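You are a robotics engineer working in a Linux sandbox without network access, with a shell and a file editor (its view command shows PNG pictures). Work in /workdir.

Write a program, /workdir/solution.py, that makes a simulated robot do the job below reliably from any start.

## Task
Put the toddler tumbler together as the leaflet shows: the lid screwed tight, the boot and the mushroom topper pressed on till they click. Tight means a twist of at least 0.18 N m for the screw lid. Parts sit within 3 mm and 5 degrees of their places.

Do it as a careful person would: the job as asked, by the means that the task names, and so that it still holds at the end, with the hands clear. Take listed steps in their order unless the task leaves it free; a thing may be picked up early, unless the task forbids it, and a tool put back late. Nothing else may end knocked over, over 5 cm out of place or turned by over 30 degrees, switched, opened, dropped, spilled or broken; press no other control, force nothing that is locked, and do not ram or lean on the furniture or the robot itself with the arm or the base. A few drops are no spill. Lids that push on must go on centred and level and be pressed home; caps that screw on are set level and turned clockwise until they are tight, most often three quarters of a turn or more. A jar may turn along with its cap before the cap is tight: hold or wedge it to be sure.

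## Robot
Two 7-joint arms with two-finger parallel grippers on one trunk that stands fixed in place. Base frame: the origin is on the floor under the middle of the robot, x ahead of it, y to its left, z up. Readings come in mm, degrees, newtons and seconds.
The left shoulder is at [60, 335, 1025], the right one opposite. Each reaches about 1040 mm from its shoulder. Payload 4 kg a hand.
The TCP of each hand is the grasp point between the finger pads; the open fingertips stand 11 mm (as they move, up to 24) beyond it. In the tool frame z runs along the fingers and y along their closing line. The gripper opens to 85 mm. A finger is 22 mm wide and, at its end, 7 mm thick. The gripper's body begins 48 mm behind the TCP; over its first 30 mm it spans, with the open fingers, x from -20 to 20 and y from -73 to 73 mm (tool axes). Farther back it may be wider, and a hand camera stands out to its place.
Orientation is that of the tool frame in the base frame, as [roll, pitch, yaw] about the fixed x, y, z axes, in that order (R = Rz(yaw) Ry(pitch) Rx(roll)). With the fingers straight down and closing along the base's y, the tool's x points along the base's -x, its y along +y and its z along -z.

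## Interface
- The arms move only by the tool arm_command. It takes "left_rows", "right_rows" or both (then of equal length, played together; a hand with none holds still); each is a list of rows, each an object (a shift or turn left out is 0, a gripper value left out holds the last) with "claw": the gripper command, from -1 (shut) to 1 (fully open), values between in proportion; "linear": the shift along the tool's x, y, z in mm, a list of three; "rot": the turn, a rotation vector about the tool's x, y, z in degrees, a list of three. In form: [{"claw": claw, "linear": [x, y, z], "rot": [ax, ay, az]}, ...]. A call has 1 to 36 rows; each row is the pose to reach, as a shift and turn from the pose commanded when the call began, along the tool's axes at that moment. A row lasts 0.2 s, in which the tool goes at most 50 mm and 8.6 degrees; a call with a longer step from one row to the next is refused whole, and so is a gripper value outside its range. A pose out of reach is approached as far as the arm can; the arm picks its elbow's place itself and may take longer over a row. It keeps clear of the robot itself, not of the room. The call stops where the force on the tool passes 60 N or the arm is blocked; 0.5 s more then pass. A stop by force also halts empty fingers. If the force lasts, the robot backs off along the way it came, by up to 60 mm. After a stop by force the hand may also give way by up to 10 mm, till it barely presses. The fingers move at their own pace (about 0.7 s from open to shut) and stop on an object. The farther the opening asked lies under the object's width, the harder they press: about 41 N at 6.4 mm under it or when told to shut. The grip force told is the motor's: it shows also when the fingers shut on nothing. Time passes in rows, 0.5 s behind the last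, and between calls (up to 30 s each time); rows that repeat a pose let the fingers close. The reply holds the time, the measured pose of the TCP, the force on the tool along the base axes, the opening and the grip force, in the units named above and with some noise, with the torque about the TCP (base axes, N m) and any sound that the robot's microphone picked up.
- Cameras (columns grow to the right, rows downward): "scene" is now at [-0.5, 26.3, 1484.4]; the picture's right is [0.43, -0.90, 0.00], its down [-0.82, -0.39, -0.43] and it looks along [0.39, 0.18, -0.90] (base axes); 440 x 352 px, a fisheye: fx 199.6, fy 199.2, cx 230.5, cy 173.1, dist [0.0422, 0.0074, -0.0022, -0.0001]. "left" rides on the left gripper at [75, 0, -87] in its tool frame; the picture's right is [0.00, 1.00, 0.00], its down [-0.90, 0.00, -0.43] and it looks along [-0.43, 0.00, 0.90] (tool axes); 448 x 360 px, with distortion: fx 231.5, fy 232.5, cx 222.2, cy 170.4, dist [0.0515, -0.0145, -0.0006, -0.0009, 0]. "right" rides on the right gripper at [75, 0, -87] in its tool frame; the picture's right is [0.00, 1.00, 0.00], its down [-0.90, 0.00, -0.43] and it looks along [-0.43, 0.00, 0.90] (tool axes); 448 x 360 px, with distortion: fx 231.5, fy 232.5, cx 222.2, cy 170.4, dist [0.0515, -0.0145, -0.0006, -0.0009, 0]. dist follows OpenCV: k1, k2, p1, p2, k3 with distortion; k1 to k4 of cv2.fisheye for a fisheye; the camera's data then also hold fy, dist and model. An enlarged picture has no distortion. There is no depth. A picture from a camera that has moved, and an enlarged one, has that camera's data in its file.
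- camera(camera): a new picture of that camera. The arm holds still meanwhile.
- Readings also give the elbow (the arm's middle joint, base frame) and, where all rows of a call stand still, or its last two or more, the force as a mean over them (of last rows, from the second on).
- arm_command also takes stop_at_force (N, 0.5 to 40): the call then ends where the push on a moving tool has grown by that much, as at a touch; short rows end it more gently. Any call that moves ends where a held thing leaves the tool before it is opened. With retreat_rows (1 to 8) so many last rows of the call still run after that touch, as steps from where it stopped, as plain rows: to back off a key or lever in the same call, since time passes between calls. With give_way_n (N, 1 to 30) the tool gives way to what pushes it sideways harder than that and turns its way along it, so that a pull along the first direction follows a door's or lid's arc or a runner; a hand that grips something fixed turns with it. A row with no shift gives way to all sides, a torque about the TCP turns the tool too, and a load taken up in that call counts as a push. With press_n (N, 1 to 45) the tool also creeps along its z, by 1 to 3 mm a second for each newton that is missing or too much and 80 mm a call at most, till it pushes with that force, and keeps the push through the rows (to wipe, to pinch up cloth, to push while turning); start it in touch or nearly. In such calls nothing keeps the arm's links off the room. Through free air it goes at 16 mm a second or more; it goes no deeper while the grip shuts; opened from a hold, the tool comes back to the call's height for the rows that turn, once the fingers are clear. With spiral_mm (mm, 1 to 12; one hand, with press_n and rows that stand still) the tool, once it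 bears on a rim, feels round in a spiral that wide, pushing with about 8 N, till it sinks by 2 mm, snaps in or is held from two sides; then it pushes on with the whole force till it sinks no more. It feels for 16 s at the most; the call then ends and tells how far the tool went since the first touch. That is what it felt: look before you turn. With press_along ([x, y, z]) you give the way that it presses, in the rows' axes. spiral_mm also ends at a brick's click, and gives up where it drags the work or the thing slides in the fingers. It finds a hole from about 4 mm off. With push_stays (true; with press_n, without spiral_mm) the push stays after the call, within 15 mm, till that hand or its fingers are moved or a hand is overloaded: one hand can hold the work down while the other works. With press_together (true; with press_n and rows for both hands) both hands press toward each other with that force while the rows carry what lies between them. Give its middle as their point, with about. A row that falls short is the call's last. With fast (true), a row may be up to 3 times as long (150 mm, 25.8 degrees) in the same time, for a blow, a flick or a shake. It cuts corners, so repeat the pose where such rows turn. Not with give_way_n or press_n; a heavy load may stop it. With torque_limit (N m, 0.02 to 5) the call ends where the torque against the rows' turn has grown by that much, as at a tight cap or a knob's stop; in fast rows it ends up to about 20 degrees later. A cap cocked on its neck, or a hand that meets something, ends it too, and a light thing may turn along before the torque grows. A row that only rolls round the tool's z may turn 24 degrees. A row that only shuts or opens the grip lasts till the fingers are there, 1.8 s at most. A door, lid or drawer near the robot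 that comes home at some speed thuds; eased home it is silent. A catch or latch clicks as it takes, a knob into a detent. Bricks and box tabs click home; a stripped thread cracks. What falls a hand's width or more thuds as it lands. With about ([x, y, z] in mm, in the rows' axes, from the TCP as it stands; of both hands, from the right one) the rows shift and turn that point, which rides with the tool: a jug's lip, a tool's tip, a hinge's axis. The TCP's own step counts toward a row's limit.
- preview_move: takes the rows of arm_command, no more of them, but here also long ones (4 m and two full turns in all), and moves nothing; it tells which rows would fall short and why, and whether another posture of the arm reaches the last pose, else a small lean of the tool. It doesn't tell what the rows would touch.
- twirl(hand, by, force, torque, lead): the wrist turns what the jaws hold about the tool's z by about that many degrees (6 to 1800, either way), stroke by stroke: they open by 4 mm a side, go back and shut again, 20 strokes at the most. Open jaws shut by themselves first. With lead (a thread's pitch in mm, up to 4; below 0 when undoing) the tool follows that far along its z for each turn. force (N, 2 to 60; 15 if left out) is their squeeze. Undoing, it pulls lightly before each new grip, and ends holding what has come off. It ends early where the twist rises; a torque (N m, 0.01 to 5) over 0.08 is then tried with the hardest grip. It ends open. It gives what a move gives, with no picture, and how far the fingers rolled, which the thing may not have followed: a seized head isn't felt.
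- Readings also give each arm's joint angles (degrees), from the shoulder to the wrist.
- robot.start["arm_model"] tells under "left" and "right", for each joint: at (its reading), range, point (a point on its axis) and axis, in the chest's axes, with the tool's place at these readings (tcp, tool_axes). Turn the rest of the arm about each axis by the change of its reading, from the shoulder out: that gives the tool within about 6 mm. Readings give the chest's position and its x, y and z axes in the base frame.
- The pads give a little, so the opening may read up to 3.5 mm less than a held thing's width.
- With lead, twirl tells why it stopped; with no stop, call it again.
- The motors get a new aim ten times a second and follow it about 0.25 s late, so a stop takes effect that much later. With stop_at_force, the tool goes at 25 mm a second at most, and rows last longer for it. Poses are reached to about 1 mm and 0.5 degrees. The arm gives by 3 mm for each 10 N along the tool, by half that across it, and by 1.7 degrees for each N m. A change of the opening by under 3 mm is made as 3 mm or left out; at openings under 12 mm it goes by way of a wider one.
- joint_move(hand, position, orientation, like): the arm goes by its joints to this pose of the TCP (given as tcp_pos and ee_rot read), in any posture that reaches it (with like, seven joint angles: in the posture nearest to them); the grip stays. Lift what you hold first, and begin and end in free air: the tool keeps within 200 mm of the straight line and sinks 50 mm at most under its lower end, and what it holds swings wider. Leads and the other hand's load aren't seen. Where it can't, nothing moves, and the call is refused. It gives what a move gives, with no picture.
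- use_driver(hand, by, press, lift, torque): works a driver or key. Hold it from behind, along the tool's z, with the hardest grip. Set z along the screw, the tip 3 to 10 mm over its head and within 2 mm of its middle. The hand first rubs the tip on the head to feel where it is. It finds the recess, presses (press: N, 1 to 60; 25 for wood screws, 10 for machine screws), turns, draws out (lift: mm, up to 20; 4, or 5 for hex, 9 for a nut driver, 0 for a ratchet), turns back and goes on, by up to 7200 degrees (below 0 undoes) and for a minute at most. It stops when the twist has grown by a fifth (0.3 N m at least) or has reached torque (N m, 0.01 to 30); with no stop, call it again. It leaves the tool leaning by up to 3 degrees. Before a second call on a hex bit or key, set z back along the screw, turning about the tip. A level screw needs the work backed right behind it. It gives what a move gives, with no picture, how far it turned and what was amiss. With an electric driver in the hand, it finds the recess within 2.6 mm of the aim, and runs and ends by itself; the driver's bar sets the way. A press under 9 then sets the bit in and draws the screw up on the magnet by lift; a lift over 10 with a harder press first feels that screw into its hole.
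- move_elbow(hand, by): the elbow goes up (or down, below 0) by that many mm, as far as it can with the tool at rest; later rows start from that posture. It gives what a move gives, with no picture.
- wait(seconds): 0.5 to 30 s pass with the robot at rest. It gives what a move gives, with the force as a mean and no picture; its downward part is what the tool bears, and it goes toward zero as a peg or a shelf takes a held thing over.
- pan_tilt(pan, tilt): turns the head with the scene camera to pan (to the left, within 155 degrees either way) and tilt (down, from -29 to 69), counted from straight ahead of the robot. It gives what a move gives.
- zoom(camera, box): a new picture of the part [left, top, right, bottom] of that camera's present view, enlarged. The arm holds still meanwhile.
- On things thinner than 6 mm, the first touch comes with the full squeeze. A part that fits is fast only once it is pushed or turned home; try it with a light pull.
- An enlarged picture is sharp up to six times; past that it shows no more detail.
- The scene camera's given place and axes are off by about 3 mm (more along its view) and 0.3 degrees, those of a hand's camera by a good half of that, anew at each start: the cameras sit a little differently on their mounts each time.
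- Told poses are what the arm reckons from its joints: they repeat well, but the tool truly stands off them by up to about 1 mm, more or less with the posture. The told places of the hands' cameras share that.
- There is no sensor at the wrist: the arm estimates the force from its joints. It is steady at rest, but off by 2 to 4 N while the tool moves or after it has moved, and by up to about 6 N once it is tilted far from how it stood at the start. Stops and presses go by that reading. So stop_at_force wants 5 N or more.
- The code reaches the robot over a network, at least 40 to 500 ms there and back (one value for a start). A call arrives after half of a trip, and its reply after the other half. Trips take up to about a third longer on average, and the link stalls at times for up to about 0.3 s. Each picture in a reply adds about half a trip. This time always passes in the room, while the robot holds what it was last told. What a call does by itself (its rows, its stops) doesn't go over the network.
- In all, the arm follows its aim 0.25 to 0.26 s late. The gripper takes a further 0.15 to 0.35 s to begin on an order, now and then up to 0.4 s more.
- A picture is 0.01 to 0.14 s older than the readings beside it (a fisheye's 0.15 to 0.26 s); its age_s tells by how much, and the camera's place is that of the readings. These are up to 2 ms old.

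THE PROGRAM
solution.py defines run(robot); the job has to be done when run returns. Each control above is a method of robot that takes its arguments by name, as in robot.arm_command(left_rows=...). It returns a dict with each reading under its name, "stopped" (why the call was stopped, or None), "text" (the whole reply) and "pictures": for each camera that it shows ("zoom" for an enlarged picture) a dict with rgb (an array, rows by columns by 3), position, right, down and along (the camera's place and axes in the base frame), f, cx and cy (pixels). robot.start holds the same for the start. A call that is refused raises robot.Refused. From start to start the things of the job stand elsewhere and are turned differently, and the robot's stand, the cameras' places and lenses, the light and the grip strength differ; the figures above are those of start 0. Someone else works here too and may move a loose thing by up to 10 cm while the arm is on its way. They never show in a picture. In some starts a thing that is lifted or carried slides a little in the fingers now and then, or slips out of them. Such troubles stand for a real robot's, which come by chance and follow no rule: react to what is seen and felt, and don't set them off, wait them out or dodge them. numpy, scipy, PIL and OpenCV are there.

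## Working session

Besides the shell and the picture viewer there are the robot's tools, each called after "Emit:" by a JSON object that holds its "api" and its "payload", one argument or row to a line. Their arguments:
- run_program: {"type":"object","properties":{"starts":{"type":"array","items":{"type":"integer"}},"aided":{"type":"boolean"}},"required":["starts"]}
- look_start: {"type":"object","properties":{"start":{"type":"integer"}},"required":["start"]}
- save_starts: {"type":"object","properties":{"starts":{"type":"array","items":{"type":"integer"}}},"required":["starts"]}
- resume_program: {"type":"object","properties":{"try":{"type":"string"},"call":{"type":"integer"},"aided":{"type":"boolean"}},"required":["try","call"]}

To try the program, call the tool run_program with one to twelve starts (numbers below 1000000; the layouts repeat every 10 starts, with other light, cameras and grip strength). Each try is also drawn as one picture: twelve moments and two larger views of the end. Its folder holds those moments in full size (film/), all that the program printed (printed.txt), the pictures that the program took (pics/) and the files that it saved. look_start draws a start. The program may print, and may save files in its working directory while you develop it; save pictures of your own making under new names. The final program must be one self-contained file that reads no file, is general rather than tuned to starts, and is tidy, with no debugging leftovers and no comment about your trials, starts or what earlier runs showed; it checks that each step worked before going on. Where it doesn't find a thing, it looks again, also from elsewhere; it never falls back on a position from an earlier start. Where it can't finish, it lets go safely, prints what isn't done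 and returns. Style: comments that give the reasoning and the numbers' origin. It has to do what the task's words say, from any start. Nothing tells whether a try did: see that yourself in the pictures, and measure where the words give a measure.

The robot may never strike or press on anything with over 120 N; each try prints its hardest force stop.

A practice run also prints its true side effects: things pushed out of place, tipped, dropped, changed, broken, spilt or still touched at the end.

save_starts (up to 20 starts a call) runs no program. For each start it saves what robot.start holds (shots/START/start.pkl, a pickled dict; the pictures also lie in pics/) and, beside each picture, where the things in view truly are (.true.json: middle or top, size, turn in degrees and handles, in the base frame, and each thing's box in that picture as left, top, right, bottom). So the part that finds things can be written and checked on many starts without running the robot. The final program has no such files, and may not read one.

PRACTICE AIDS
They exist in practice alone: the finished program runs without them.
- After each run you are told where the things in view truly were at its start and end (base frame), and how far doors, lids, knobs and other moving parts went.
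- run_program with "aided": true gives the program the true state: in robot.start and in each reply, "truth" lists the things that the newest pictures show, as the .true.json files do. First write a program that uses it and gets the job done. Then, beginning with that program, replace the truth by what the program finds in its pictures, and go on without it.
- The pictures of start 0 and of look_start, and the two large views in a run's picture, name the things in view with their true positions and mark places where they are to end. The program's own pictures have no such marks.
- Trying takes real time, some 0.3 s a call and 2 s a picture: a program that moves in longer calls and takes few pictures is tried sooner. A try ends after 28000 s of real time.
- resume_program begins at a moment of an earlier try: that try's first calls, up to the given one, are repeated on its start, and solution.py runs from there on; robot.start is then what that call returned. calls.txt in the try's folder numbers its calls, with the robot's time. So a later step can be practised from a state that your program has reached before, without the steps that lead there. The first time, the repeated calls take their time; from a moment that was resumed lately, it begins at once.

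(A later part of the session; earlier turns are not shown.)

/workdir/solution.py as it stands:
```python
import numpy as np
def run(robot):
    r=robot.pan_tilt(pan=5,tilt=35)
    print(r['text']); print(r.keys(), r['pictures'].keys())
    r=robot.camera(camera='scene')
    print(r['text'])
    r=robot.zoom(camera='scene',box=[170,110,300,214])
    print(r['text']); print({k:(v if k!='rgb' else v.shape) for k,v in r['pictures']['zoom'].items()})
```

View /workdir/runs/003_start1/film.png

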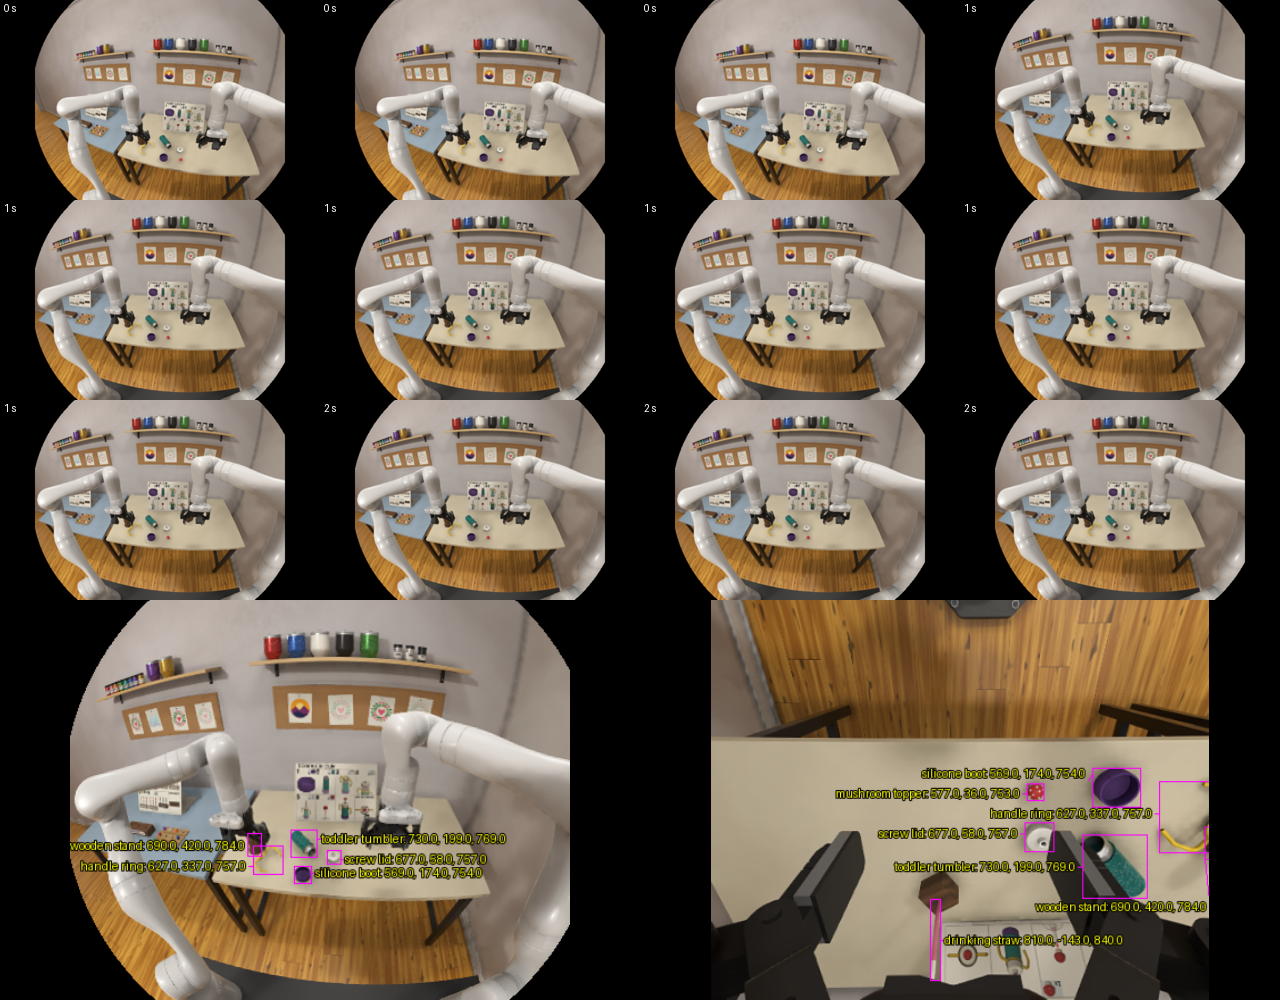

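View /workdir/runs/003_start1/pics/003_zoom.png

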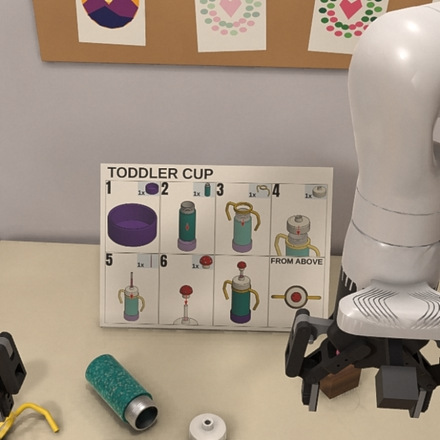

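```bash
cd /workdir; cat > lib0.py <<'E'
import numpy as np, cv2, json, pickle, time
from scipy.spatial.transform import Rotation as Rot
np.set_printoptions(precision=1,suppress=True,linewidth=160)
def rpy(a): return Rot.from_euler('xyz',a,degrees=True).as_matrix()
def torpy(R): return Rot.from_matrix(R).as_euler('xyz',degrees=True)
def rv(v): return Rot.from_rotvec(np.array(v,float),degrees=True).as_matrix()
def torv(R): return Rot.from_matrix(R).as_rotvec(degrees=True)
def Rz(a): return rv([0,0,a])
def Ry(a): return rv([0,a,0])
def Rx(a): return rv([a,0,0])
DOWN=np.diag([-1.,1,-1])
CAM=np.array([75.,0,-87]); CAMDIR=np.array([-0.4319,0,0.9019])
class Bot:
    def __init__(s,robot):
        s.r=robot; s.last=robot.start; s.truth={}; s.upd(robot.start)
    def upd(s,r):
        if 'left_tcp_pos' in r: s.last=r
        t=r.get('truth')
        if t:
            if isinstance(t,dict): t=t.get('things',[])
            for x in t: s.truth[x['name']]=x
        return r
    def pose(s,h): return np.array(s.last[h+'_tcp_pos'],float),rpy(s.last[h+'_ee_rot'])
    def force(s,h): return np.array(s.last[h+'_contact_force'])
    def show(s,h,tag=''):
        l=s.last
        print(tag,'t',l['time_s'],h,l[h+'_tcp_pos'],l[h+'_ee_rot'],'F',l[h+'_contact_force'],'T',l[h+'_ft_torque'],'op',l[h+'_opening'],l[h+'_grip_force'],'J',l[h+'_joint angles'],'stop',l['stopped'])
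        ex=[x for x in l['text'].split('\n') if not x.startswith(('left_','right_','time_s','chest','head pan'))]
        if ex: print('    >>',ex)
    def rows(s,h,p,R,step=45,rstep=8,claw=None,n=None):
        p0,R0=s.pose(h)
        d=R0.T@(np.array(p,float)-p0); w=torv(R0.T@R)
        if n is None: n=int(max(1,np.ceil(np.linalg.norm(d)/step),np.ceil(np.linalg.norm(w)/rstep)))
        out=[]
        for i in range(1,n+1):
            row={'linear':(d*i/n).tolist(),'rot':(w*i/n).tolist()}
            if claw is not None: row['claw']=claw
            out.append(row)
        return out
    def cmd(s,h,rows,**kw):
        return s.upd(s.r.arm_command(**{h+'_rows':rows},**kw))
    def move(s,h,p,R=None,step=45,rstep=8,claw=None,**kw):
        if R is None: R=s.pose(h)[1]
        while True:
            rows=s.rows(h,p,R,step,rstep,claw)
            r=s.cmd(h,rows[:36],**kw)
            if len(rows)<=36 or r['stopped']: return r
    def grip(s,h,mm):
        return s.cmd(h,[{'claw':float(np.clip(mm/42.5-1,-1,1))}])
    def jm(s,h,p,R,like=None):
        kw={} if like is None else {'like':list(map(float,like))}
        return s.upd(s.r.joint_move(hand=h,position=list(map(float,p)),orientation=torpy(R).tolist(),**kw))
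    def cam(s,c):
        r=s.upd(s.r.camera(camera=c)); return r['pictures'][c]
    def zoom(s,c,box):
        r=s.upd(s.r.zoom(camera=c,box=[int(b) for b in box])); return r['pictures']['zoom']
    def lookat(s,h,target,dist,R):
        c=np.array(target,float)-R@CAMDIR*dist
        return s.move(h,c-R@CAM,R)
def project(pic,P):
    P=np.atleast_2d(P)-pic['position']
    X=np.stack([P@pic['right'],P@pic['down'],P@pic['along']],1)
    K=np.array([[pic['f'],0,pic['cx']],[0,pic.get('fy',pic['f']),pic['cy']],[0,0,1.]])
    if pic.get('model')=='fisheye':
        return cv2.fisheye.projectPoints(X[None],np.zeros(3),np.zeros(3),K,np.array(pic['dist'],float))[0][0]
    return cv2.projectPoints(X,np.zeros(3),np.zeros(3),K,np.array(pic.get('dist',[0,0,0,0,0]),float))[0][:,0]
def zoomat(b,c,pic,P,half):
    u,v=project(pic,P)[0]
    H,W=pic['rgb'].shape[:2]
    u=np.clip(u,half,W-half); v=np.clip(v,half,H-half)
    return b.zoom(c,[u-half,v-half,u+half,v+half])
E
cat > mk.sh <<'E'
#!/bin/bash
cat lib0.py $1 > solution.py
E
chmod +x mk.sh
cat > e1.py <<'E'
def run(robot):
    b=Bot(robot)
    print(type(robot.start['truth']), robot.start['truth'])
    h='right'
    r=b.move(h,[600,-60,1050],Ry(-35)@DOWN); b.show(h); print(r['pictures'].keys())
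    r=b.move(h,[760,50,1000],Ry(-40)@DOWN); b.show(h)
    pic=b.cam(h)
    for bx in ([0,0,448,360],[90,50,230,190],[220,50,360,190],[90,160,230,300],[220,160,360,300]):
        b.zoom(h,bx)
    r=b.move(h,[600,50,1000],DOWN)
    for n in ['silicone boot','screw lid','mushroom topper','toddler tumbler']:
        P=np.array(b.truth[n]['centre'])
        for R in (Ry(20)@DOWN,Ry(-25)@DOWN):
            b.lookat(h,P,270,R); b.show(h,n)
            pic=b.cam(h); zoomat(b,h,pic,P,37 if 'tumb' not in n else 70)
    b.move(h,[450,-200,1050],DOWN)
    h='left'
    for n in ['handle ring','wooden stand']:
        P=np.array(b.truth[n]['centre'])
        for R in (Ry(20)@DOWN,Ry(-25)@DOWN,Rz(60)@Ry(-25)@DOWN):
            b.lookat(h,P,300,R); b.show(h,n)
            pic=b.cam(h); zoomat(b,h,pic,P,65)
E
./mk.sh e1.py
```

```text
(no output)
```

Emit:
{"api": "run_program", "payload": {
  "starts": [1],
  "aided": true
}}

```text
start 1: the program ran to its end; ended at 52 s after 52 calls; force stops 0; side effects: none; picture: runs/004_start1/film.png
truly, at the start (base frame, mm): silicone boot middle [569.0, 174.0, 754.0], turned 10.0 degrees; handle ring middle [627.0, 337.0, 757.0], turned -22.0 degrees; drinking straw middle [810.0, -143.0, 840.0], turned -56.0 degrees; toddler tumbler middle [730.0, 199.0, 769.0], turned -136.0 degrees; screw lid middle [677.0, 58.0, 757.0], turned -58.0 degrees; mushroom topper middle [577.0, 36.0, 753.0], turned -118.0 degrees; wooden stand middle [690.0, 420.0, 784.0], turned -90.0 degrees
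truly, at the end (base frame, mm): silicone boot middle [569.0, 174.0, 754.0], turned 10.0 degrees; handle ring middle [627.0, 337.0, 757.0], turned -22.0 degrees; drinking straw middle [810.0, -143.0, 840.0], turned -56.0 degrees; toddler tumbler middle [730.0, 199.0, 769.0], turned -136.0 degrees; screw lid middle [677.0, 58.0, 757.0], turned -58.0 degrees; mushroom topper middle [577.0, 36.0, 753.0], turned -118.0 degrees; wooden stand middle [690.0, 420.0, 784.0], turned -90.0 degrees
0.19] op 85.2 0.1 J [52.3, 33.6, 0.3, 100.1, 35.1, 35.0, 100.8] stop None
    >> ["right joints allow a turn about the tool's z of: [360.0, -90.0]"]
toddler tumbler t 28.7 right [616.2, 120.9, 903.3] [179.8, 1.2, 179.9] F [0.5, -1.1, -1.1] T [-0.16, 0.13, 0.14] op 85.2 0.1 J [39.1, 74.0, -5.5, 3.1, 6.0, 101.9, 140.6] stop None
    >> ['right hand out of reach, approached as far as the arm can: row 5 (row 5: joint 4 at its end (1 is at the shoulder); short by 32.0 mm and 5.0 degrees)', "right joints allow a turn about the tool's z of: [310.0, -30.0]"]
toddler tumbler t 30.8 right [626.9, 199.6, 893.4] [-179.8, 25.3, 179.9] F [-0.3, -1.4, -0.7] T [0.1, 0.08, 0.31] op 85.2 0.1 J [52.5, 62.7, 7.2, 35.3, 14.1, 66.3, 125.9] stop None
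    >> ["right joints allow a turn about the tool's z of: [320.0, -50.0]"]
handle ring t 37.0 left [638.7, 336.8, 948.0] [180.0, -20.0, -179.7] F [0.3, -1.2, -1.6] T [0.32, 0.09, -0.22] op 85.2 0.0 J [167.2, -67.8, 117.6, 27.1, 51.5, 117.7, 167.1] stop None
    >> ["left joints allow a turn about the tool's z of: [0.0, -350.0]"]
handle ring t 39.9 left [499.5, 337.9, 900.0] [180.0, 25.1, 179.7] F [1.5, -0.2, -1.2] T [0.28, 0.23, -0.33] op 85.2 0.2 J [122.1, -37.4, 102.6, 127.8, 76.8, 40.5, 110.7] stop None
    >> ["left joints allow a turn about the tool's z of: [70.0, -360.0]"]
handle ring t 42.5 left [564.1, 227.1, 901.0] [179.9, 24.8, -119.8] F [1.4, -0.2, -1.7] T [0.2, 0.23, -0.39] op 85.2 0.1 J [172.6, -45.0, 126.8, 93.7, 62.5, 75.4, 54.1] stop None
    >> ["left joints allow a turn about the tool's z of: [130.0, -230.0]"]
wooden stand t 46.1 left [679.3, 388.1, 963.5] [176.5, -12.9, -169.6] F [1.6, -0.3, -1.8] T [0.35, 0.33, -0.19] op 85.2 0.1 J [169.9, -68.6, 127.3, 11.6, 51.2, 117.4, 171.2] stop None
    >> ['left hand out of reach, approached as far as the arm can: row 9 (row 9: joint 6 at its end (1 is at the shoulder); short by 15.0 mm and 5.0 degrees)', "left joints allow a turn about the tool's z of: [0.0, -350.0]"]
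wooden stand t 49.0 left [562.3, 420.6, 927.1] [-179.8, 25.1, 179.8] F [0.7, 0.1, -0.3] T [0.31, 0.38, -0.18] op 85.2 0.0 J [114.5, -45.9, 99.4, 113.0, 69.0, 48.2, 134.4] stop None
    >> ["left joints allow a turn about the tool's z of: [40.0, -360.0]"]
wooden stand t 51.7 left [627.3, 310.0, 927.2] [179.8, 25.1, -120.1] F [-1.1, -0.7, -1.6] T [0.44, -0.11, -0.23] op 85.2 0.0 J [164.0, -45.5, 127.9, 85.3, 62.8, 75.0, 69.6] stop None
    >> ["left joints allow a turn about the tool's z of: [110.0, -250.0]"]
```

```bash
cd /workdir; head -c 4500 runs/004_start1/printed.txt; ls runs/004_start1/pics | grep png | tr '\n' ' '; cat > mont.py <<'E'
import sys,cv2,numpy as np
out=sys.argv[1]; cols=int(sys.argv[2]); fs=sys.argv[3:]
ims=[cv2.imread(f) for f in fs]
H=max(i.shape[0] for i in ims); W=max(i.shape[1] for i in ims)
rows=(len(ims)+cols-1)//cols
M=np.zeros((rows*H,cols*W,3),np.uint8)
for k,(i,f) in enumerate(zip(ims,fs)):
    r,c=divmod(k,cols); M[r*H:r*H+i.shape[0],c*W:c*W+i.shape[1]]=i
    cv2.putText(M,f.split('/')[-1][:-4],(c*W+3,r*H+14),0,0.45,(0,0,255),1)
cv2.imwrite(out,M)
E
python3 mont.py /tmp/a.png 3 $(ls runs/004_start1/pics/*zoom.png | head -5);python3 mont.py /tmp/b.png 4 $(ls runs/004_start1/pics/*zoom.png | tail -n +6 | head -8); python3 mont.py /tmp/c.png 3 $(ls runs/004_start1/pics/*zoom.png | tail -n 6)
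```

```text
<class 'list'> [{'name': 'silicone boot', 'centre': [569.0, 174.0, 754.0], 'size': [66.0, 66.0, 28.0], 'yaw': 10.0, 'tilt': 0, 'foot_top_z': [740.0, 768.0]}, {'name': 'handle ring', 'centre': [627.0, 337.0, 757.0], 'size': [141.0, 62.0, 76.0], 'yaw': -22.0, 'tilt': 67, 'foot_top_z': [714.0, 800.0]}, {'name': 'drinking straw', 'centre': [810.0, -143.0, 840.0], 'size': [8.0, 8.0, 188.0], 'yaw': -56.0, 'tilt': 0, 'foot_top_z': [746.0, 934.0]}, {'name': 'toddler tumbler', 'centre': [730.0, 199.0, 769.0], 'size': [58.0, 58.0, 136.0], 'yaw': -136.0, 'tilt': 90, 'foot_top_z': [740.0, 798.0]}, {'name': 'screw lid', 'centre': [677.0, 58.0, 757.0], 'size': [57.0, 57.0, 34.0], 'yaw': -58.0, 'tilt': 0, 'foot_top_z': [740.0, 774.0]}, {'name': 'mushroom topper', 'centre': [577.0, 36.0, 753.0], 'size': [29.0, 29.0, 27.0], 'yaw': -118.0, 'tilt': 0, 'foot_top_z': [740.0, 767.0]}, {'name': 'wooden stand', 'centre': [690.0, 420.0, 784.0], 'size': [72.0, 72.0, 89.0], 'yaw': -90.0, 'tilt': 0, 'foot_top_z': [740.0, 829.0]}]
 t 1.6 right [600.1, -59.0, 1049.8] [-179.9, 34.9, 179.9] F [-1.1, 0.1, 0.9] T [-0.2, 0.0, 0.0] op 85.2 0.0 J [25.5, 23.4, -16.3, 87.8, 38.8, 47.6, 119.7] stop None
    >> ["right joints allow a turn about the tool's z of: [360.0, -60.0]"]
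dict_keys([])
 t 4.0 right [760.4, 48.8, 1001.8] [179.6, 40.1, 179.8] F [0.1, 0.3, 0.5] T [-0.06, 0.3, 0.19] op 85.2 0.0 J [31.6, 50.2, -13.7, 51.4, 43.6, 52.3, 123.3] stop None
    >> ["right joints allow a turn about the tool's z of: [340.0, -60.0]"]
silicone boot t 9.2 right [596.4, 71.2, 984.6] [-180.0, -3.2, -179.9] F [0.6, 0.1, -0.1] T [-0.1, 0.13, 0.01] op 85.2 0.1 J [35.5, 68.1, -24.8, 2.1, 22.5, 112.6, 142.9] stop None
    >> ['right hand out of reach, approached as far as the arm can: row 1 (row 1: joint 4 at its end (1 is at the shoulder); short by 13.0 mm and 2.0 degrees)', "right joints allow a turn about the tool's z of: [310.0, -30.0]"]
silicone boot t 12.9 right [465.8, 172.8, 878.6] [-179.9, 24.7, -179.9] F [-0.2, 0.9, 0.3] T [-0.05, 0.01, 0.13] op 85.2 0.0 J [55.9, 46.5, -10.0, 73.9, 36.9, 53.7, 97.3] stop None
    >> ["right joints allow a turn about the tool's z of: [330.0, -90.0]"]
screw lid t 16.6 right [607.8, 100.2, 904.3] [179.8, -3.4, 179.7] F [0.5, 0.5, -0.3] T [-0.11, 0.26, 0.05] op 85.2 0.1 J [36.7, 74.4, -20.6, 2.6, 18.1, 105.6, 141.5] stop None
    >> ['right hand out of reach, approached as far as the arm can: row 4 (row 4: joint 4 at its end (1 is at the shoulder); short by 8.0 mm and 2.0 degrees)', "right joints allow a turn about the tool's z of: [310.0, -30.0]"]
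screw lid t 19.5 right [573.3, 57.6, 881.1] [-179.9, 25.0, -179.5] F [1.1, 1.3, 0.3] T [-0.24, 0.26, 0.03] op 85.2 0.0 J [39.4, 42.9, -10.3, 81.2, 36.8, 44.1, 110.4] stop None
    >> ["right joints allow a turn about the tool's z of: [350.0, -80.0]"]
mushroom topper t 22.2 right [588.7, 38.8, 910.9] [180.0, -14.8, 179.8] F [-0.2, 0.2, 0.0] T [-0.18, 0.1, 0.0] op 85.2 0.1 J [30.7, 74.3, -18.4, 3.6, 9.5, 114.8, 145.2] stop None
    >> ['right hand out of reach, approached as far as the arm can: row 6 (row 6: the arm is stretched; short by 5.0 mm and 5.0 degrees)', "right joints allow a turn about the tool's z of: [320.0, -30.0]"]
mushroom topper t 25.0 right [473.0, 35.8, 877.5] [179.6, 25.2, -180.0] F [0.4, 1.3, 0.2] T [-0.46, 0.15, 0.19] op 85.2 0.1 J [52.3, 33.6, 0.3, 100.1, 35.1, 35.0, 100.8] stop None
    >> ["right joints allow a turn about the tool's z of: [360.0, -90.0]"]
toddler tumbler t 28.7 right [616.2, 120.9, 903.3] [179.8, 1.2, 179.9] F [0.5, -1.1, -1.1] T [-0.16, 0.13, 0.14] op 85.2 0.1 J [39.1, 74.0, -5.5, 3.1, 6.0, 101.9, 140.6] stop None
    >> ['right hand out of reach, approached as far as the arm can: row 5 (row 5: joint 4 at its end (1 is at the shoulder); short by 32.0 mm and 5.0 degrees)', "right joints allow a turn about the tool's z of: [310.0, -30.0]"]
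toddler tumbler t 30.8 right [626.9, 199.6, 893.4] [-179.8, 25.3, 179.9] F [-0.3, -1.4, -0.7] T [0.1, 0.08, 0.31] op 85.2 0.1 J [52.5, 62.7, 7.2, 35.3, 14.1, 66.3, 125.9] stop None
    >> ["right joints allow a turn about the tool's z of: [320.0, -50.0]"]
handle ring t 37.0 left [638.7, 336.8, 948.0] [180.0, -20.0, -179.7] F [0.3, -1.2, -1.6] T [0.32, 0.09, -0.22] op 85.2 0.0 J [167.2, -67.8, 117.6, 27.1, 51.5, 117.7, 167.1] stop None
    >> ["left joints allow a turn about the tool's z of: [0.0, -350.0]"]
handle ring t 39.9 left [499.5, 337.9, 900.0] [180.0, 25.1, 179.7] F [1.5, -0.2, -1.2] T [0.28, 0.23, -0.33] op 000_left.png 000_right.png 000_scene.png 003_right.png 004_zoom.png 005_zoom.png 006_zoom.png 007_zoom.png 009_zoom.png 012_right.png 013_zoom.png 016_right.png 017_zoom.png 019_right.png 020_zoom.png 023_right.png 024_zoom.png 026_right.png 027_zoom.png 030_right.png 031_zoom.png 033_right.png 034_zoom.png 037_right.png 038_zoom.png 042_left.png 043_zoom.png 045_left.png 046_zoom.png 049_left.png 050_zoom.png 052_left.png 053_zoom.png 056_left.png 057_zoom.png 059_left.png 060_zoom.png 
```

View /tmp/a.png

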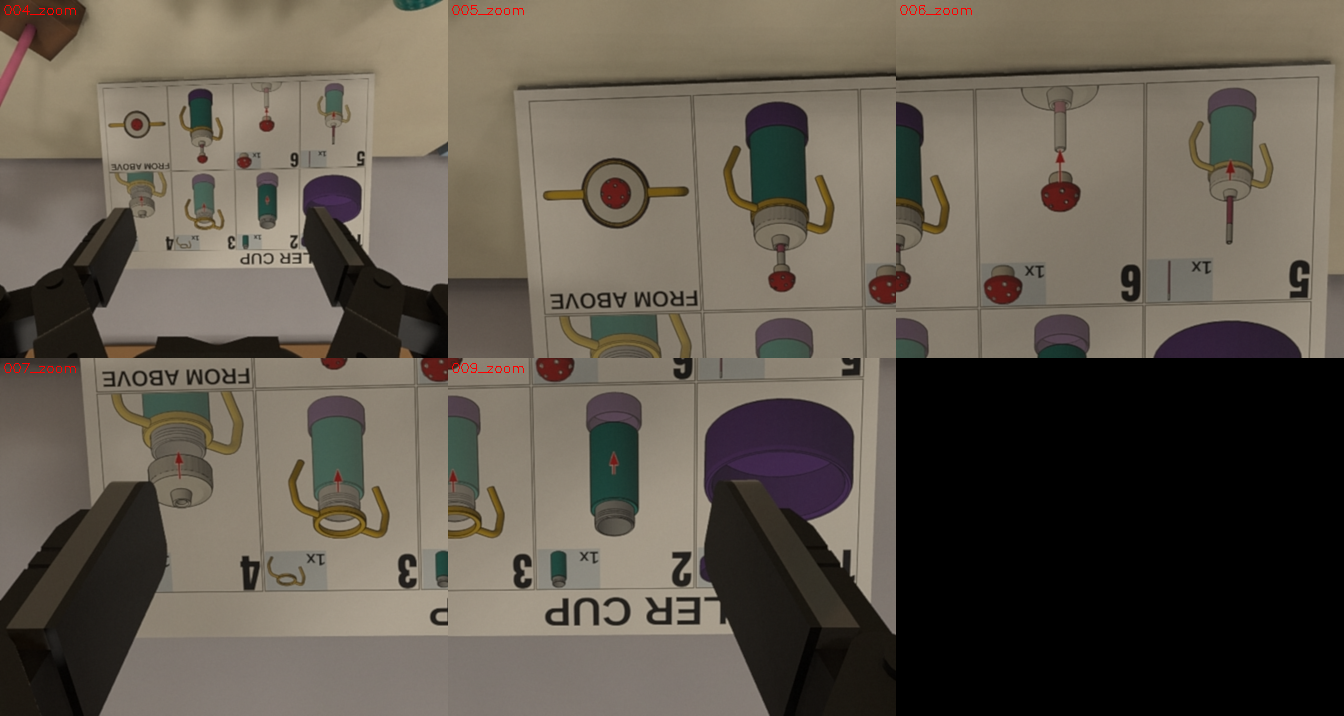

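View /tmp/b.png

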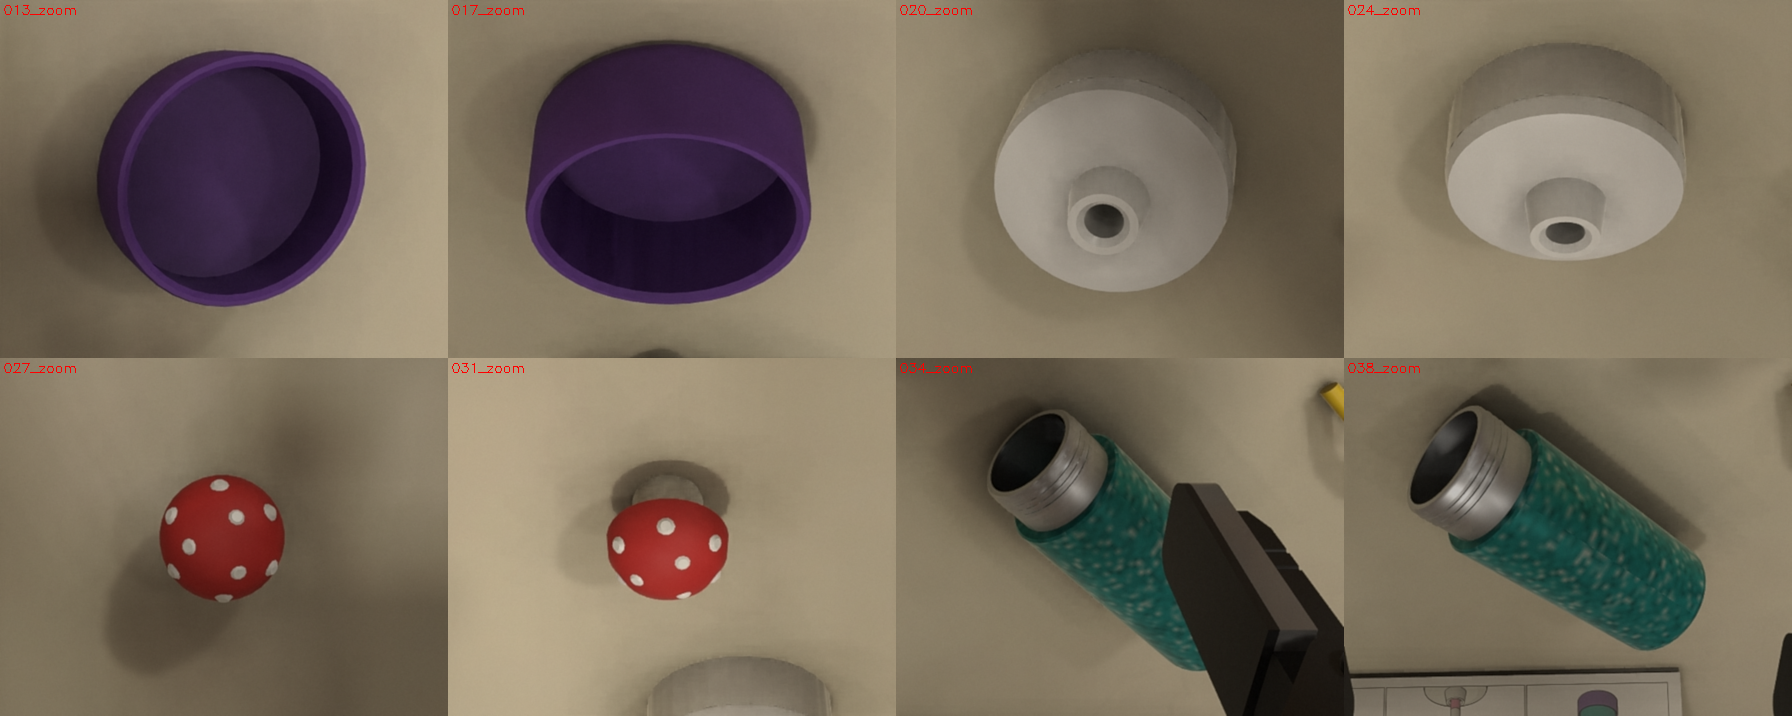

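View /tmp/c.png

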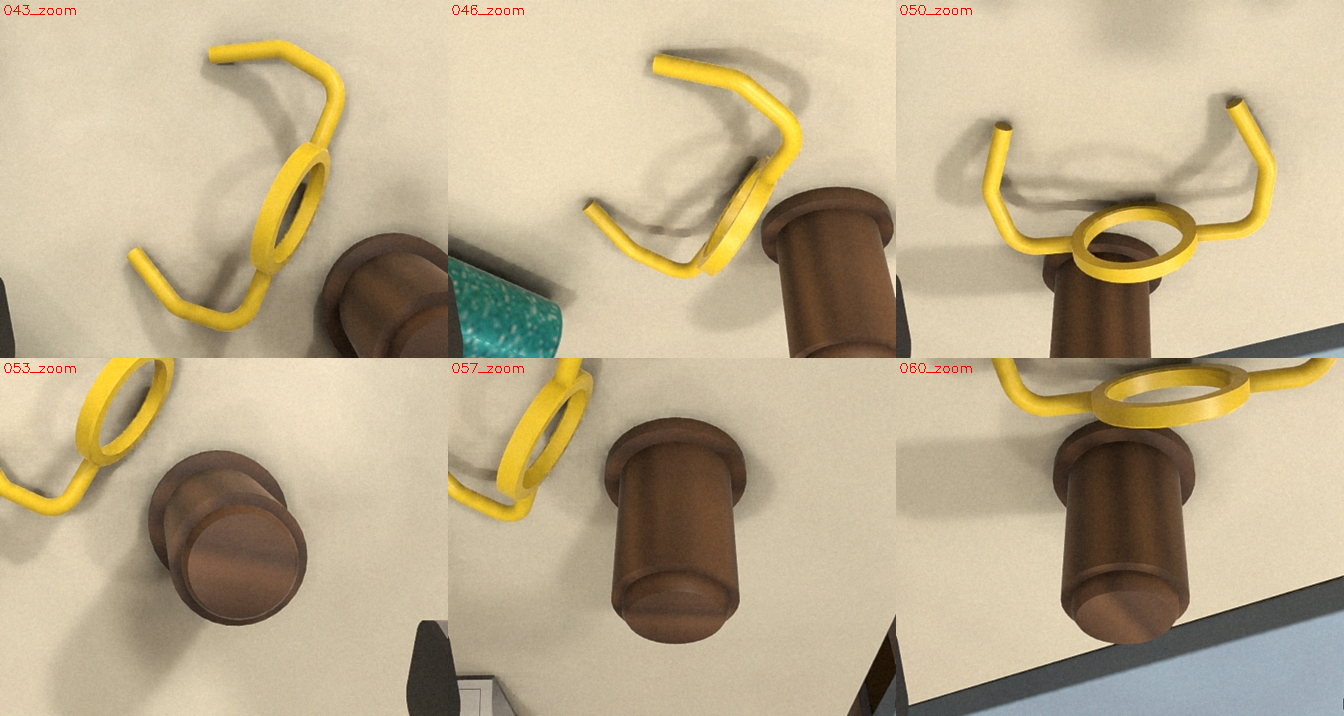

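```bash
cd /workdir; python3 - <<'E'
import pickle,cv2,numpy as np
ims=[]
for s in range(20):
    st=pickle.load(open(f'shots/{s}/start.pkl','rb'))
    im=st['pictures']['left' if s%2==0 else 'right']['rgb'][60:340,:,::-1].copy()
    cv2.putText(im,str(s),(5,20),0,0.7,(0,0,255),2); ims.append(im)
cv2.imwrite('/tmp/a.png',np.vstack([np.hstack(ims[i*4:i*4+4]) for i in range(5)]))
E
```

```text
(no output)
```

View /tmp/a.png

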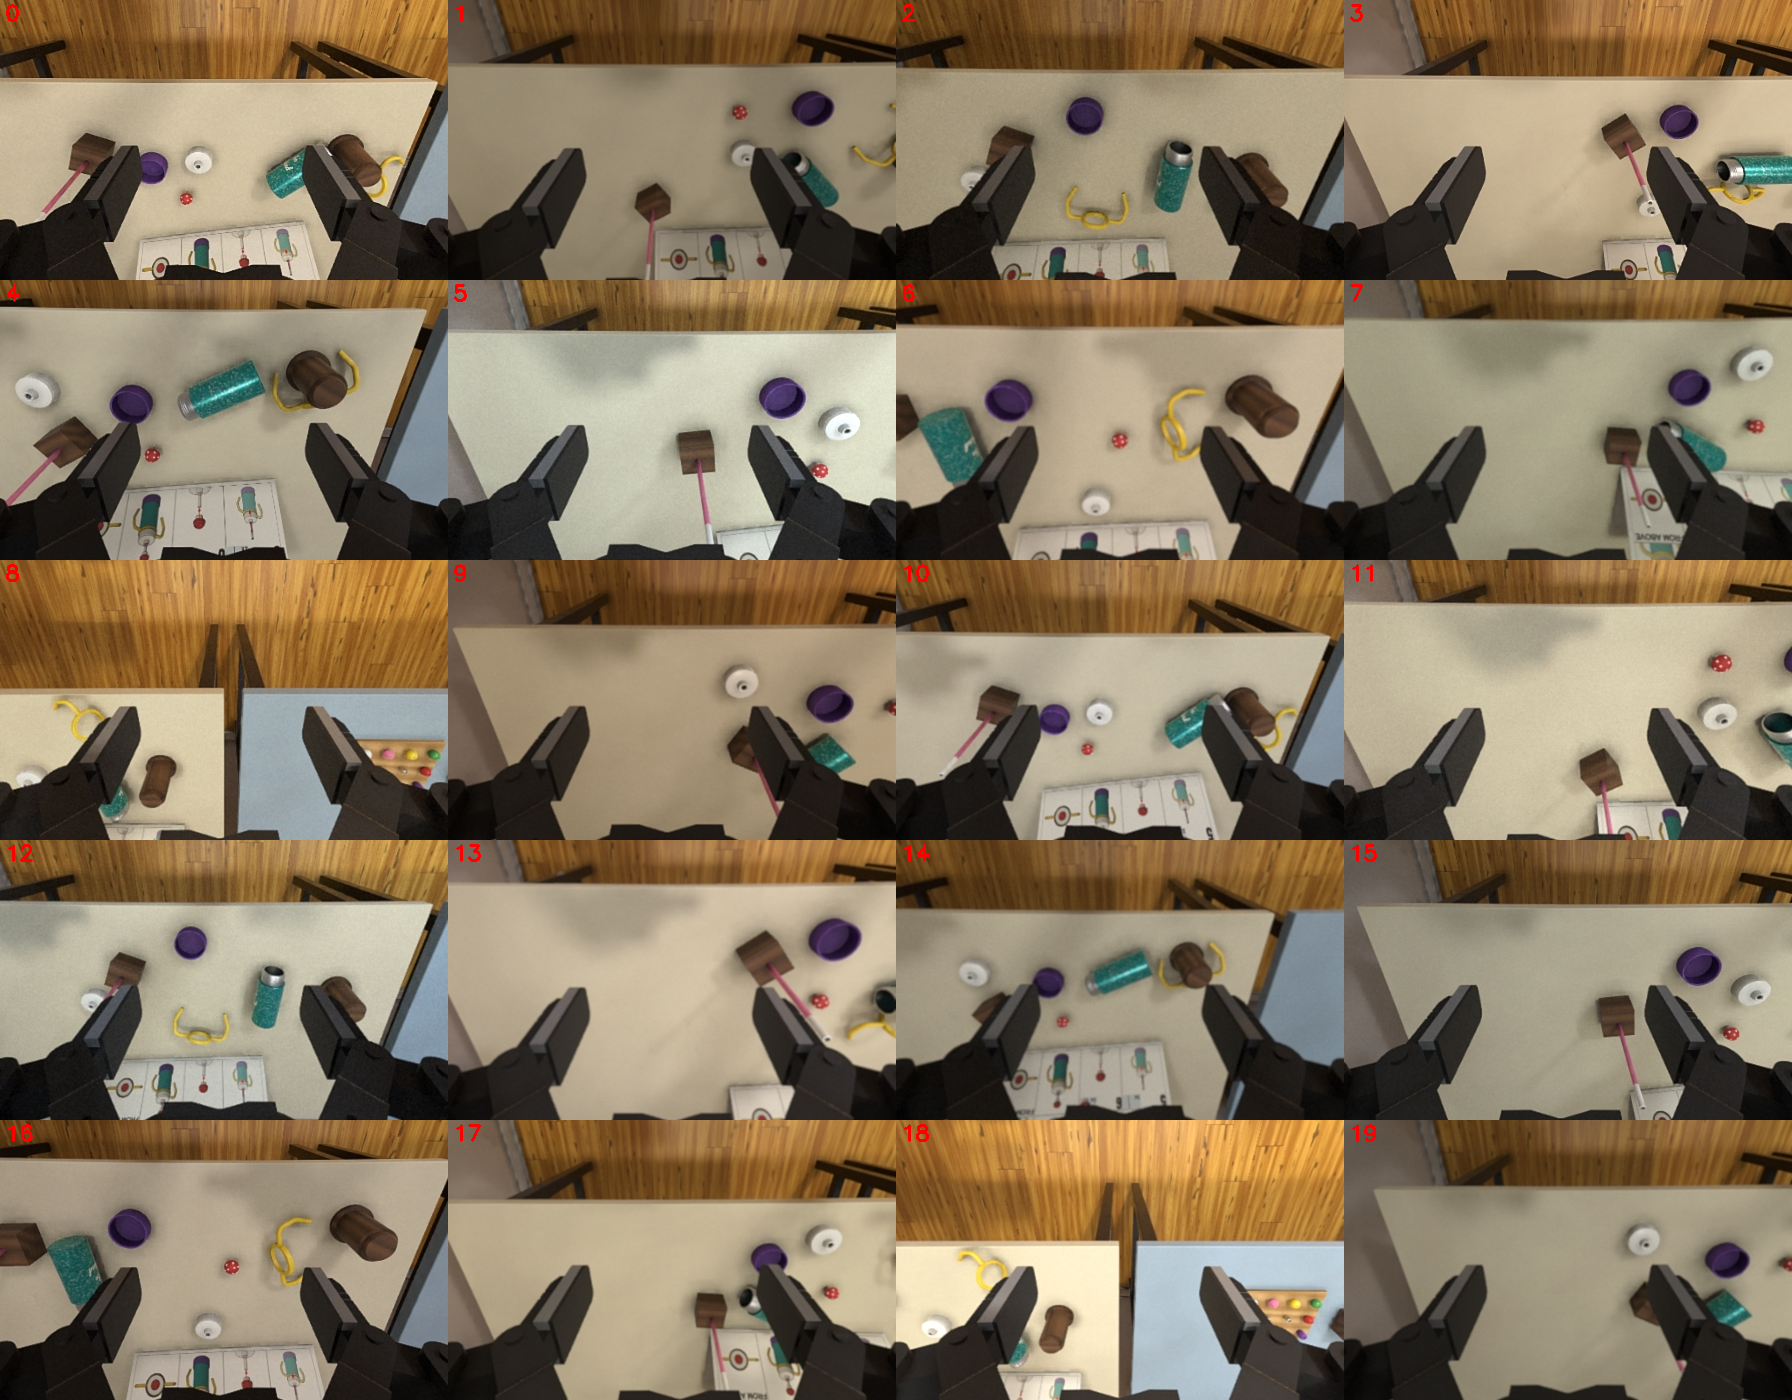

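```bash
cd /workdir; cat > geo.py <<'E'
import numpy as np,cv2,json,pickle
from lib0 import *
def loadpic(path):
    path=path[:-4] if path.endswith('.png') else path
    d=json.load(open(path+'.json'))
    for k in ('position','right','down','along','dist'):
        if k in d: d[k]=np.array(d[k],float)
    d['rgb']=cv2.imread(path+'.png')[:,:,::-1].copy()
    return d
def rays(pic,uv):
    uv=np.array(uv,float).reshape(-1,1,2)
    K=np.array([[pic['f'],0,pic['cx']],[0,pic.get('fy',pic['f']),pic['cy']],[0,0,1.]])
    if pic.get('model')=='fisheye': n=cv2.fisheye.undistortPoints(uv,K,np.array(pic['dist'],float))[:,0]
    else: n=cv2.undistortPoints(uv,K,np.array(pic.get('dist',[0,0,0,0,0]),float))[:,0]
    d=n[:,:1]*pic['right']+n[:,1:]*pic['down']+pic['along']
    return d/np.linalg.norm(d,axis=1,keepdims=True)
def onplane(pic,uv,z):
    d=rays(pic,uv); return pic['position']+d*((z-pic['position'][2])/d[:,2])[:,None]
def ortho(pic,z=740,x0=400,x1=1250,y0=-900,y1=800,res=2):
    X,Y=np.meshgrid(np.arange(x1,x0,-res),np.arange(y1,y0,-res),indexing='ij')
    P=np.stack([X,Y,np.full(X.shape,z)],-1).reshape(-1,3).astype(float)
    uv=project(pic,P).reshape(X.shape+(2,)).astype(np.float32)
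    return cv2.remap(pic['rgb'],uv[...,0],uv[...,1],cv2.INTER_LINEAR)
E
python3 - <<'E'
from geo import *
ims=[]
for s in (3,7,9,12):
    st=pickle.load(open(f'shots/{s}/start.pkl','rb'))
    im=ortho(st['pictures']['scene'])[:,:,::-1].copy()
    for x in range(400,1300,100): cv2.line(im,(0,(1250-x)//2),(850,(1250-x)//2),(0,0,255),1); cv2.putText(im,str(x),(0,(1250-x)//2),0,0.4,(255,0,0))
    for y in range(-900,800,100): cv2.line(im,((800-y)//2,0),((800-y)//2,500),(0,0,255),1); cv2.putText(im,str(y),((800-y)//2,10),0,0.4,(255,0,0))
    ims.append(im)
cv2.imwrite('/tmp/a.png',np.vstack([np.hstack(ims[:2]),np.hstack(ims[2:])]))
E
```

```text
(no output)
```

View /tmp/a.png

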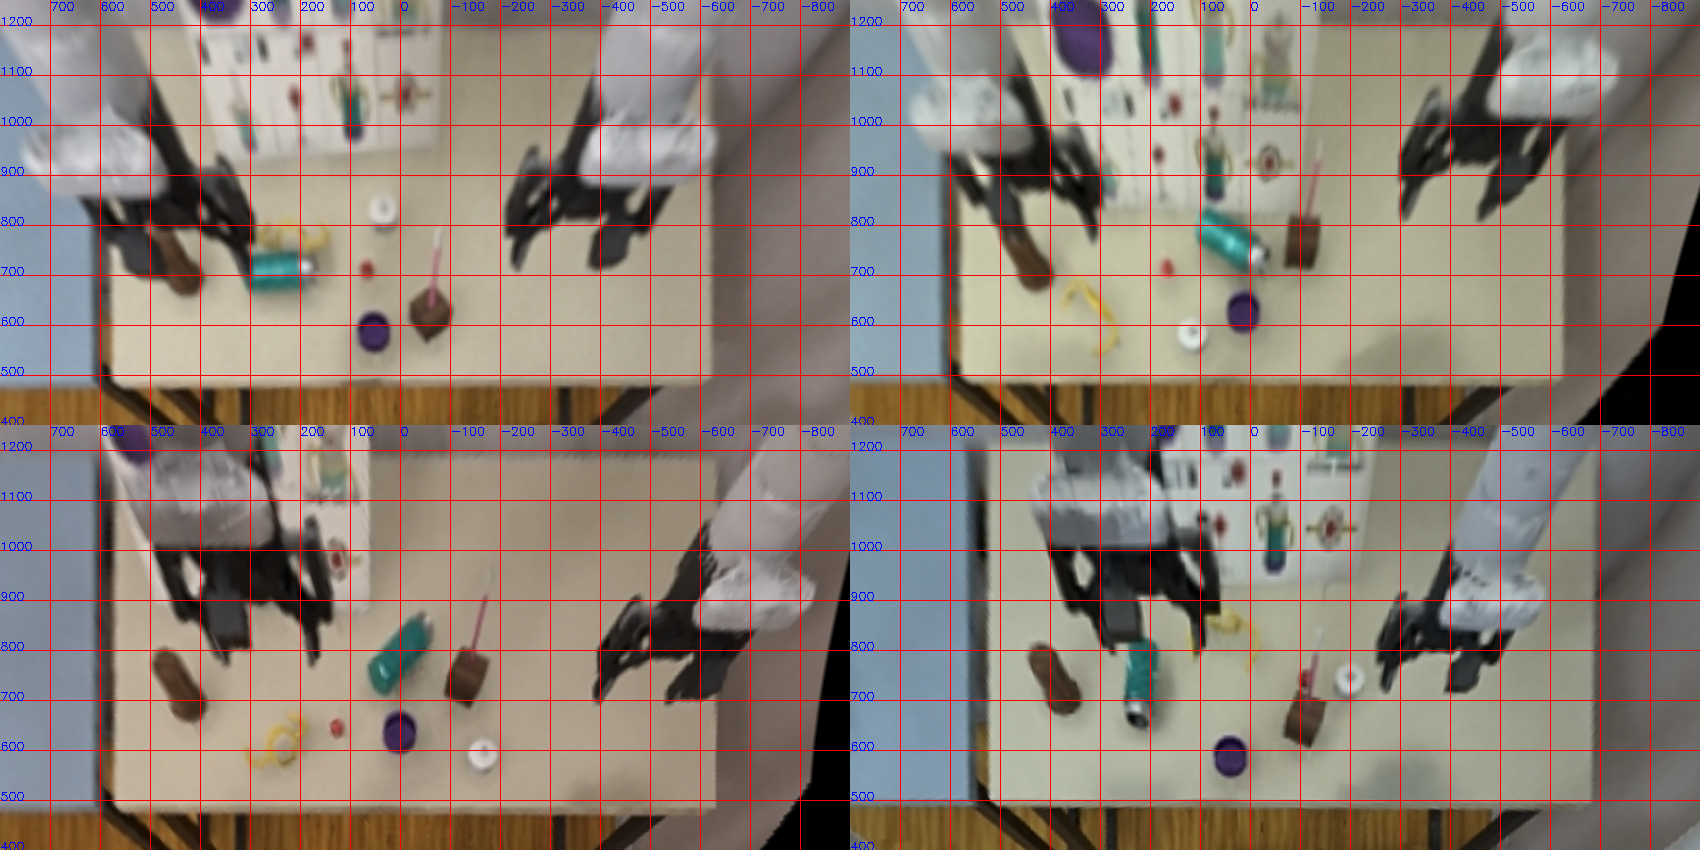

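```bash
cd /workdir; cat > e2.py <<'E'
def run(robot):
    b=Bot(robot)
    r=robot.preview_move(left_rows=[{'linear':[-600,0,0]}]); print(r)
    r=robot.preview_move(left_rows=[{'linear':[-50,0,0]}]); print(r)
    b.move('right',[450,-300,1050],DOWN)
    b.move('left',[500,200,950],DOWN); b.show('left')
    # right hand looks along +y
    R=Rz(90)@Ry(-64.4)@DOWN
    b.move('right',[450,-330,1000],Rz(90)@Ry(-30)@DOWN)
    b.lookat('right',[500,200,1030],400,R); b.show('right')
    b.cam('right'); b.zoom('right',[222-100,170-110,222+100,170+90])
    b.move('left',[500,200,950],Rz(-90)@DOWN); b.show('left')
    b.cam('right'); b.zoom('right',[222-100,170-110,222+100,170+90])
    for op in (85,60,30,8,0):
        b.grip('left',op); b.show('left')
        b.zoom('right',[222-60,170-100,222+60,170+0])
        b.cam('left')
    b.grip('left',85)
    b.move('left',[300,650,1100],DOWN); b.show('left')
    b.move('right',[300,-600,1100],DOWN); b.show('right')
    b.upd(robot.pan_tilt(pan=8,tilt=48))
    b.cam('scene'); b.zoom('scene',[150,110,310,238]); b.zoom('scene',[140,130,240,210]); b.zoom('scene',[220,130,320,210])
    b.upd(robot.pan_tilt(pan=-60,tilt=30)); b.cam('scene')
E
./mk.sh e2.py
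```

```text
(no output)
```

Emit:
{"api": "run_program", "payload": {
  "starts": [4],
  "aided": true
}}

```text
start 4: the program ran to its end; ended at 33 s after 36 calls; force stops 0; side effects: none; picture: runs/005_start4/film.png
truly, at the start (base frame, mm): silicone boot middle [643.0, 6.0, 754.0], turned 7.0 degrees; handle ring middle [597.0, 313.0, 757.0], turned 111.0 degrees; drinking straw middle [715.0, -118.0, 840.0], turned -60.0 degrees; toddler tumbler middle [612.0, 161.0, 769.0], turned -64.0 degrees; screw lid middle [617.0, -146.0, 757.0], turned -109.0 degrees; mushroom topper middle [754.0, 27.0, 753.0], turned 85.0 degrees; wooden stand middle [586.0, 308.0, 784.0], turned -117.0 degrees; straw holder middle [715.0, -118.0, 763.0], turned -60.0 degrees
truly, at the end (base frame, mm): silicone boot middle [643.0, 6.0, 754.0], turned 7.0 degrees; handle ring middle [597.0, 313.0, 757.0], turned 111.0 degrees; drinking straw middle [715.0, -118.0, 840.0], turned -60.0 degrees; toddler tumbler middle [612.0, 161.0, 769.0], turned -64.0 degrees; screw lid middle [617.0, -146.0, 757.0], turned -109.0 degrees; mushroom topper middle [754.0, 27.0, 753.0], turned 85.0 degrees
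"]
 t 7.2 right [473.7, -203.2, 1036.8] [173.9, 43.8, -104.9] F [-0.3, 0.5, 0.1] T [-0.15, -0.38, -0.21] op 85.3 0.1 J [-23.1, 99.3, -161.6, 102.8, 77.5, 117.6, 175.2] stop None
    >> ['right hand out of reach, approached as far as the arm can: row 4 (row 4: joint 6, 7 at its end (1 is at the shoulder); short by 39.0 mm and 8.0 degrees)', "right joints allow a turn about the tool's z of: [360.0, 0.0]"]
 t 10.7 left [498.5, 199.5, 949.4] [179.8, 0.4, 105.4] F [0.6, -0.7, -0.4] T [0.38, 0.06, -0.08] op 85.3 0.3 J [-18.1, 79.5, -118.6, 91.6, 77.5, 117.4, 175.3] stop None
    >> ['left hand out of reach, approached as far as the arm can: row 11 (row 11: joint 6, 7 at its end (1 is at the shoulder); short by 2.0 mm and 8.0 degrees)', "left joints allow a turn about the tool's z of: [0.0, -360.0]"]
 t 11.9 left [498.3, 199.2, 949.6] [179.7, 0.3, 105.4] F [0.5, -0.7, -0.5] T [0.36, 0.02, -0.09] op 85.3 0.1 J [-18.0, 79.4, -118.5, 91.6, 77.5, 117.4, 175.3] stop None
    >> ["left joints allow a turn about the tool's z of: [0.0, -360.0]"]
 t 13.6 left [498.2, 199.2, 949.5] [179.7, 0.3, 105.4] F [0.5, -0.7, -0.4] T [0.37, 0.02, -0.1] op 60.5 0.0 J [-18.0, 79.4, -118.5, 91.6, 77.5, 117.4, 175.3] stop None
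    >> ["left joints allow a turn about the tool's z of: [0.0, -360.0]"]
 t 15.3 left [498.2, 199.2, 949.5] [179.7, 0.3, 105.4] F [0.5, -0.8, -0.5] T [0.39, 0.01, -0.1] op 30.2 0.1 J [-18.0, 79.4, -118.5, 91.6, 77.5, 117.4, 175.3] stop None
    >> ["left joints allow a turn about the tool's z of: [0.0, -360.0]"]
 t 17.0 left [498.2, 199.2, 949.5] [179.7, 0.3, 105.4] F [0.5, -0.7, -0.5] T [0.36, 0.02, -0.1] op 8.6 0.1 J [-18.0, 79.4, -118.5, 91.6, 77.5, 117.4, 175.3] stop None
    >> ["left joints allow a turn about the tool's z of: [0.0, -360.0]"]
 t 18.6 left [498.2, 199.2, 949.5] [179.7, 0.3, 105.4] F [0.5, -0.7, -0.5] T [0.37, 0.02, -0.1] op 0.0 32.5 J [-18.0, 79.4, -118.5, 91.6, 77.5, 117.4, 175.3] stop None
    >> ["left joints allow a turn about the tool's z of: [0.0, -360.0]"]
 t 24.7 left [301.7, 649.2, 1101.7] [179.7, -0.1, -179.9] F [-0.5, -0.4, -0.3] T [0.18, -0.09, -0.02] op 85.3 0.1 J [-93.5, 55.8, -116.5, 81.5, 56.3, 116.7, 175.5] stop None
    >> ["left joints allow a turn about the tool's z of: [0.0, -360.0]"]
 t 28.3 right [301.0, -599.4, 1097.5] [179.8, 0.2, 179.9] F [1.3, 0.2, 0.8] T [0.0, 0.21, 0.09] op 85.3 0.0 J [-93.9, 54.3, -118.7, 88.5, 51.0, 113.7, 167.3] stop None
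    >> ["right joints allow a turn about the tool's z of: [360.0, -10.0]"]
```

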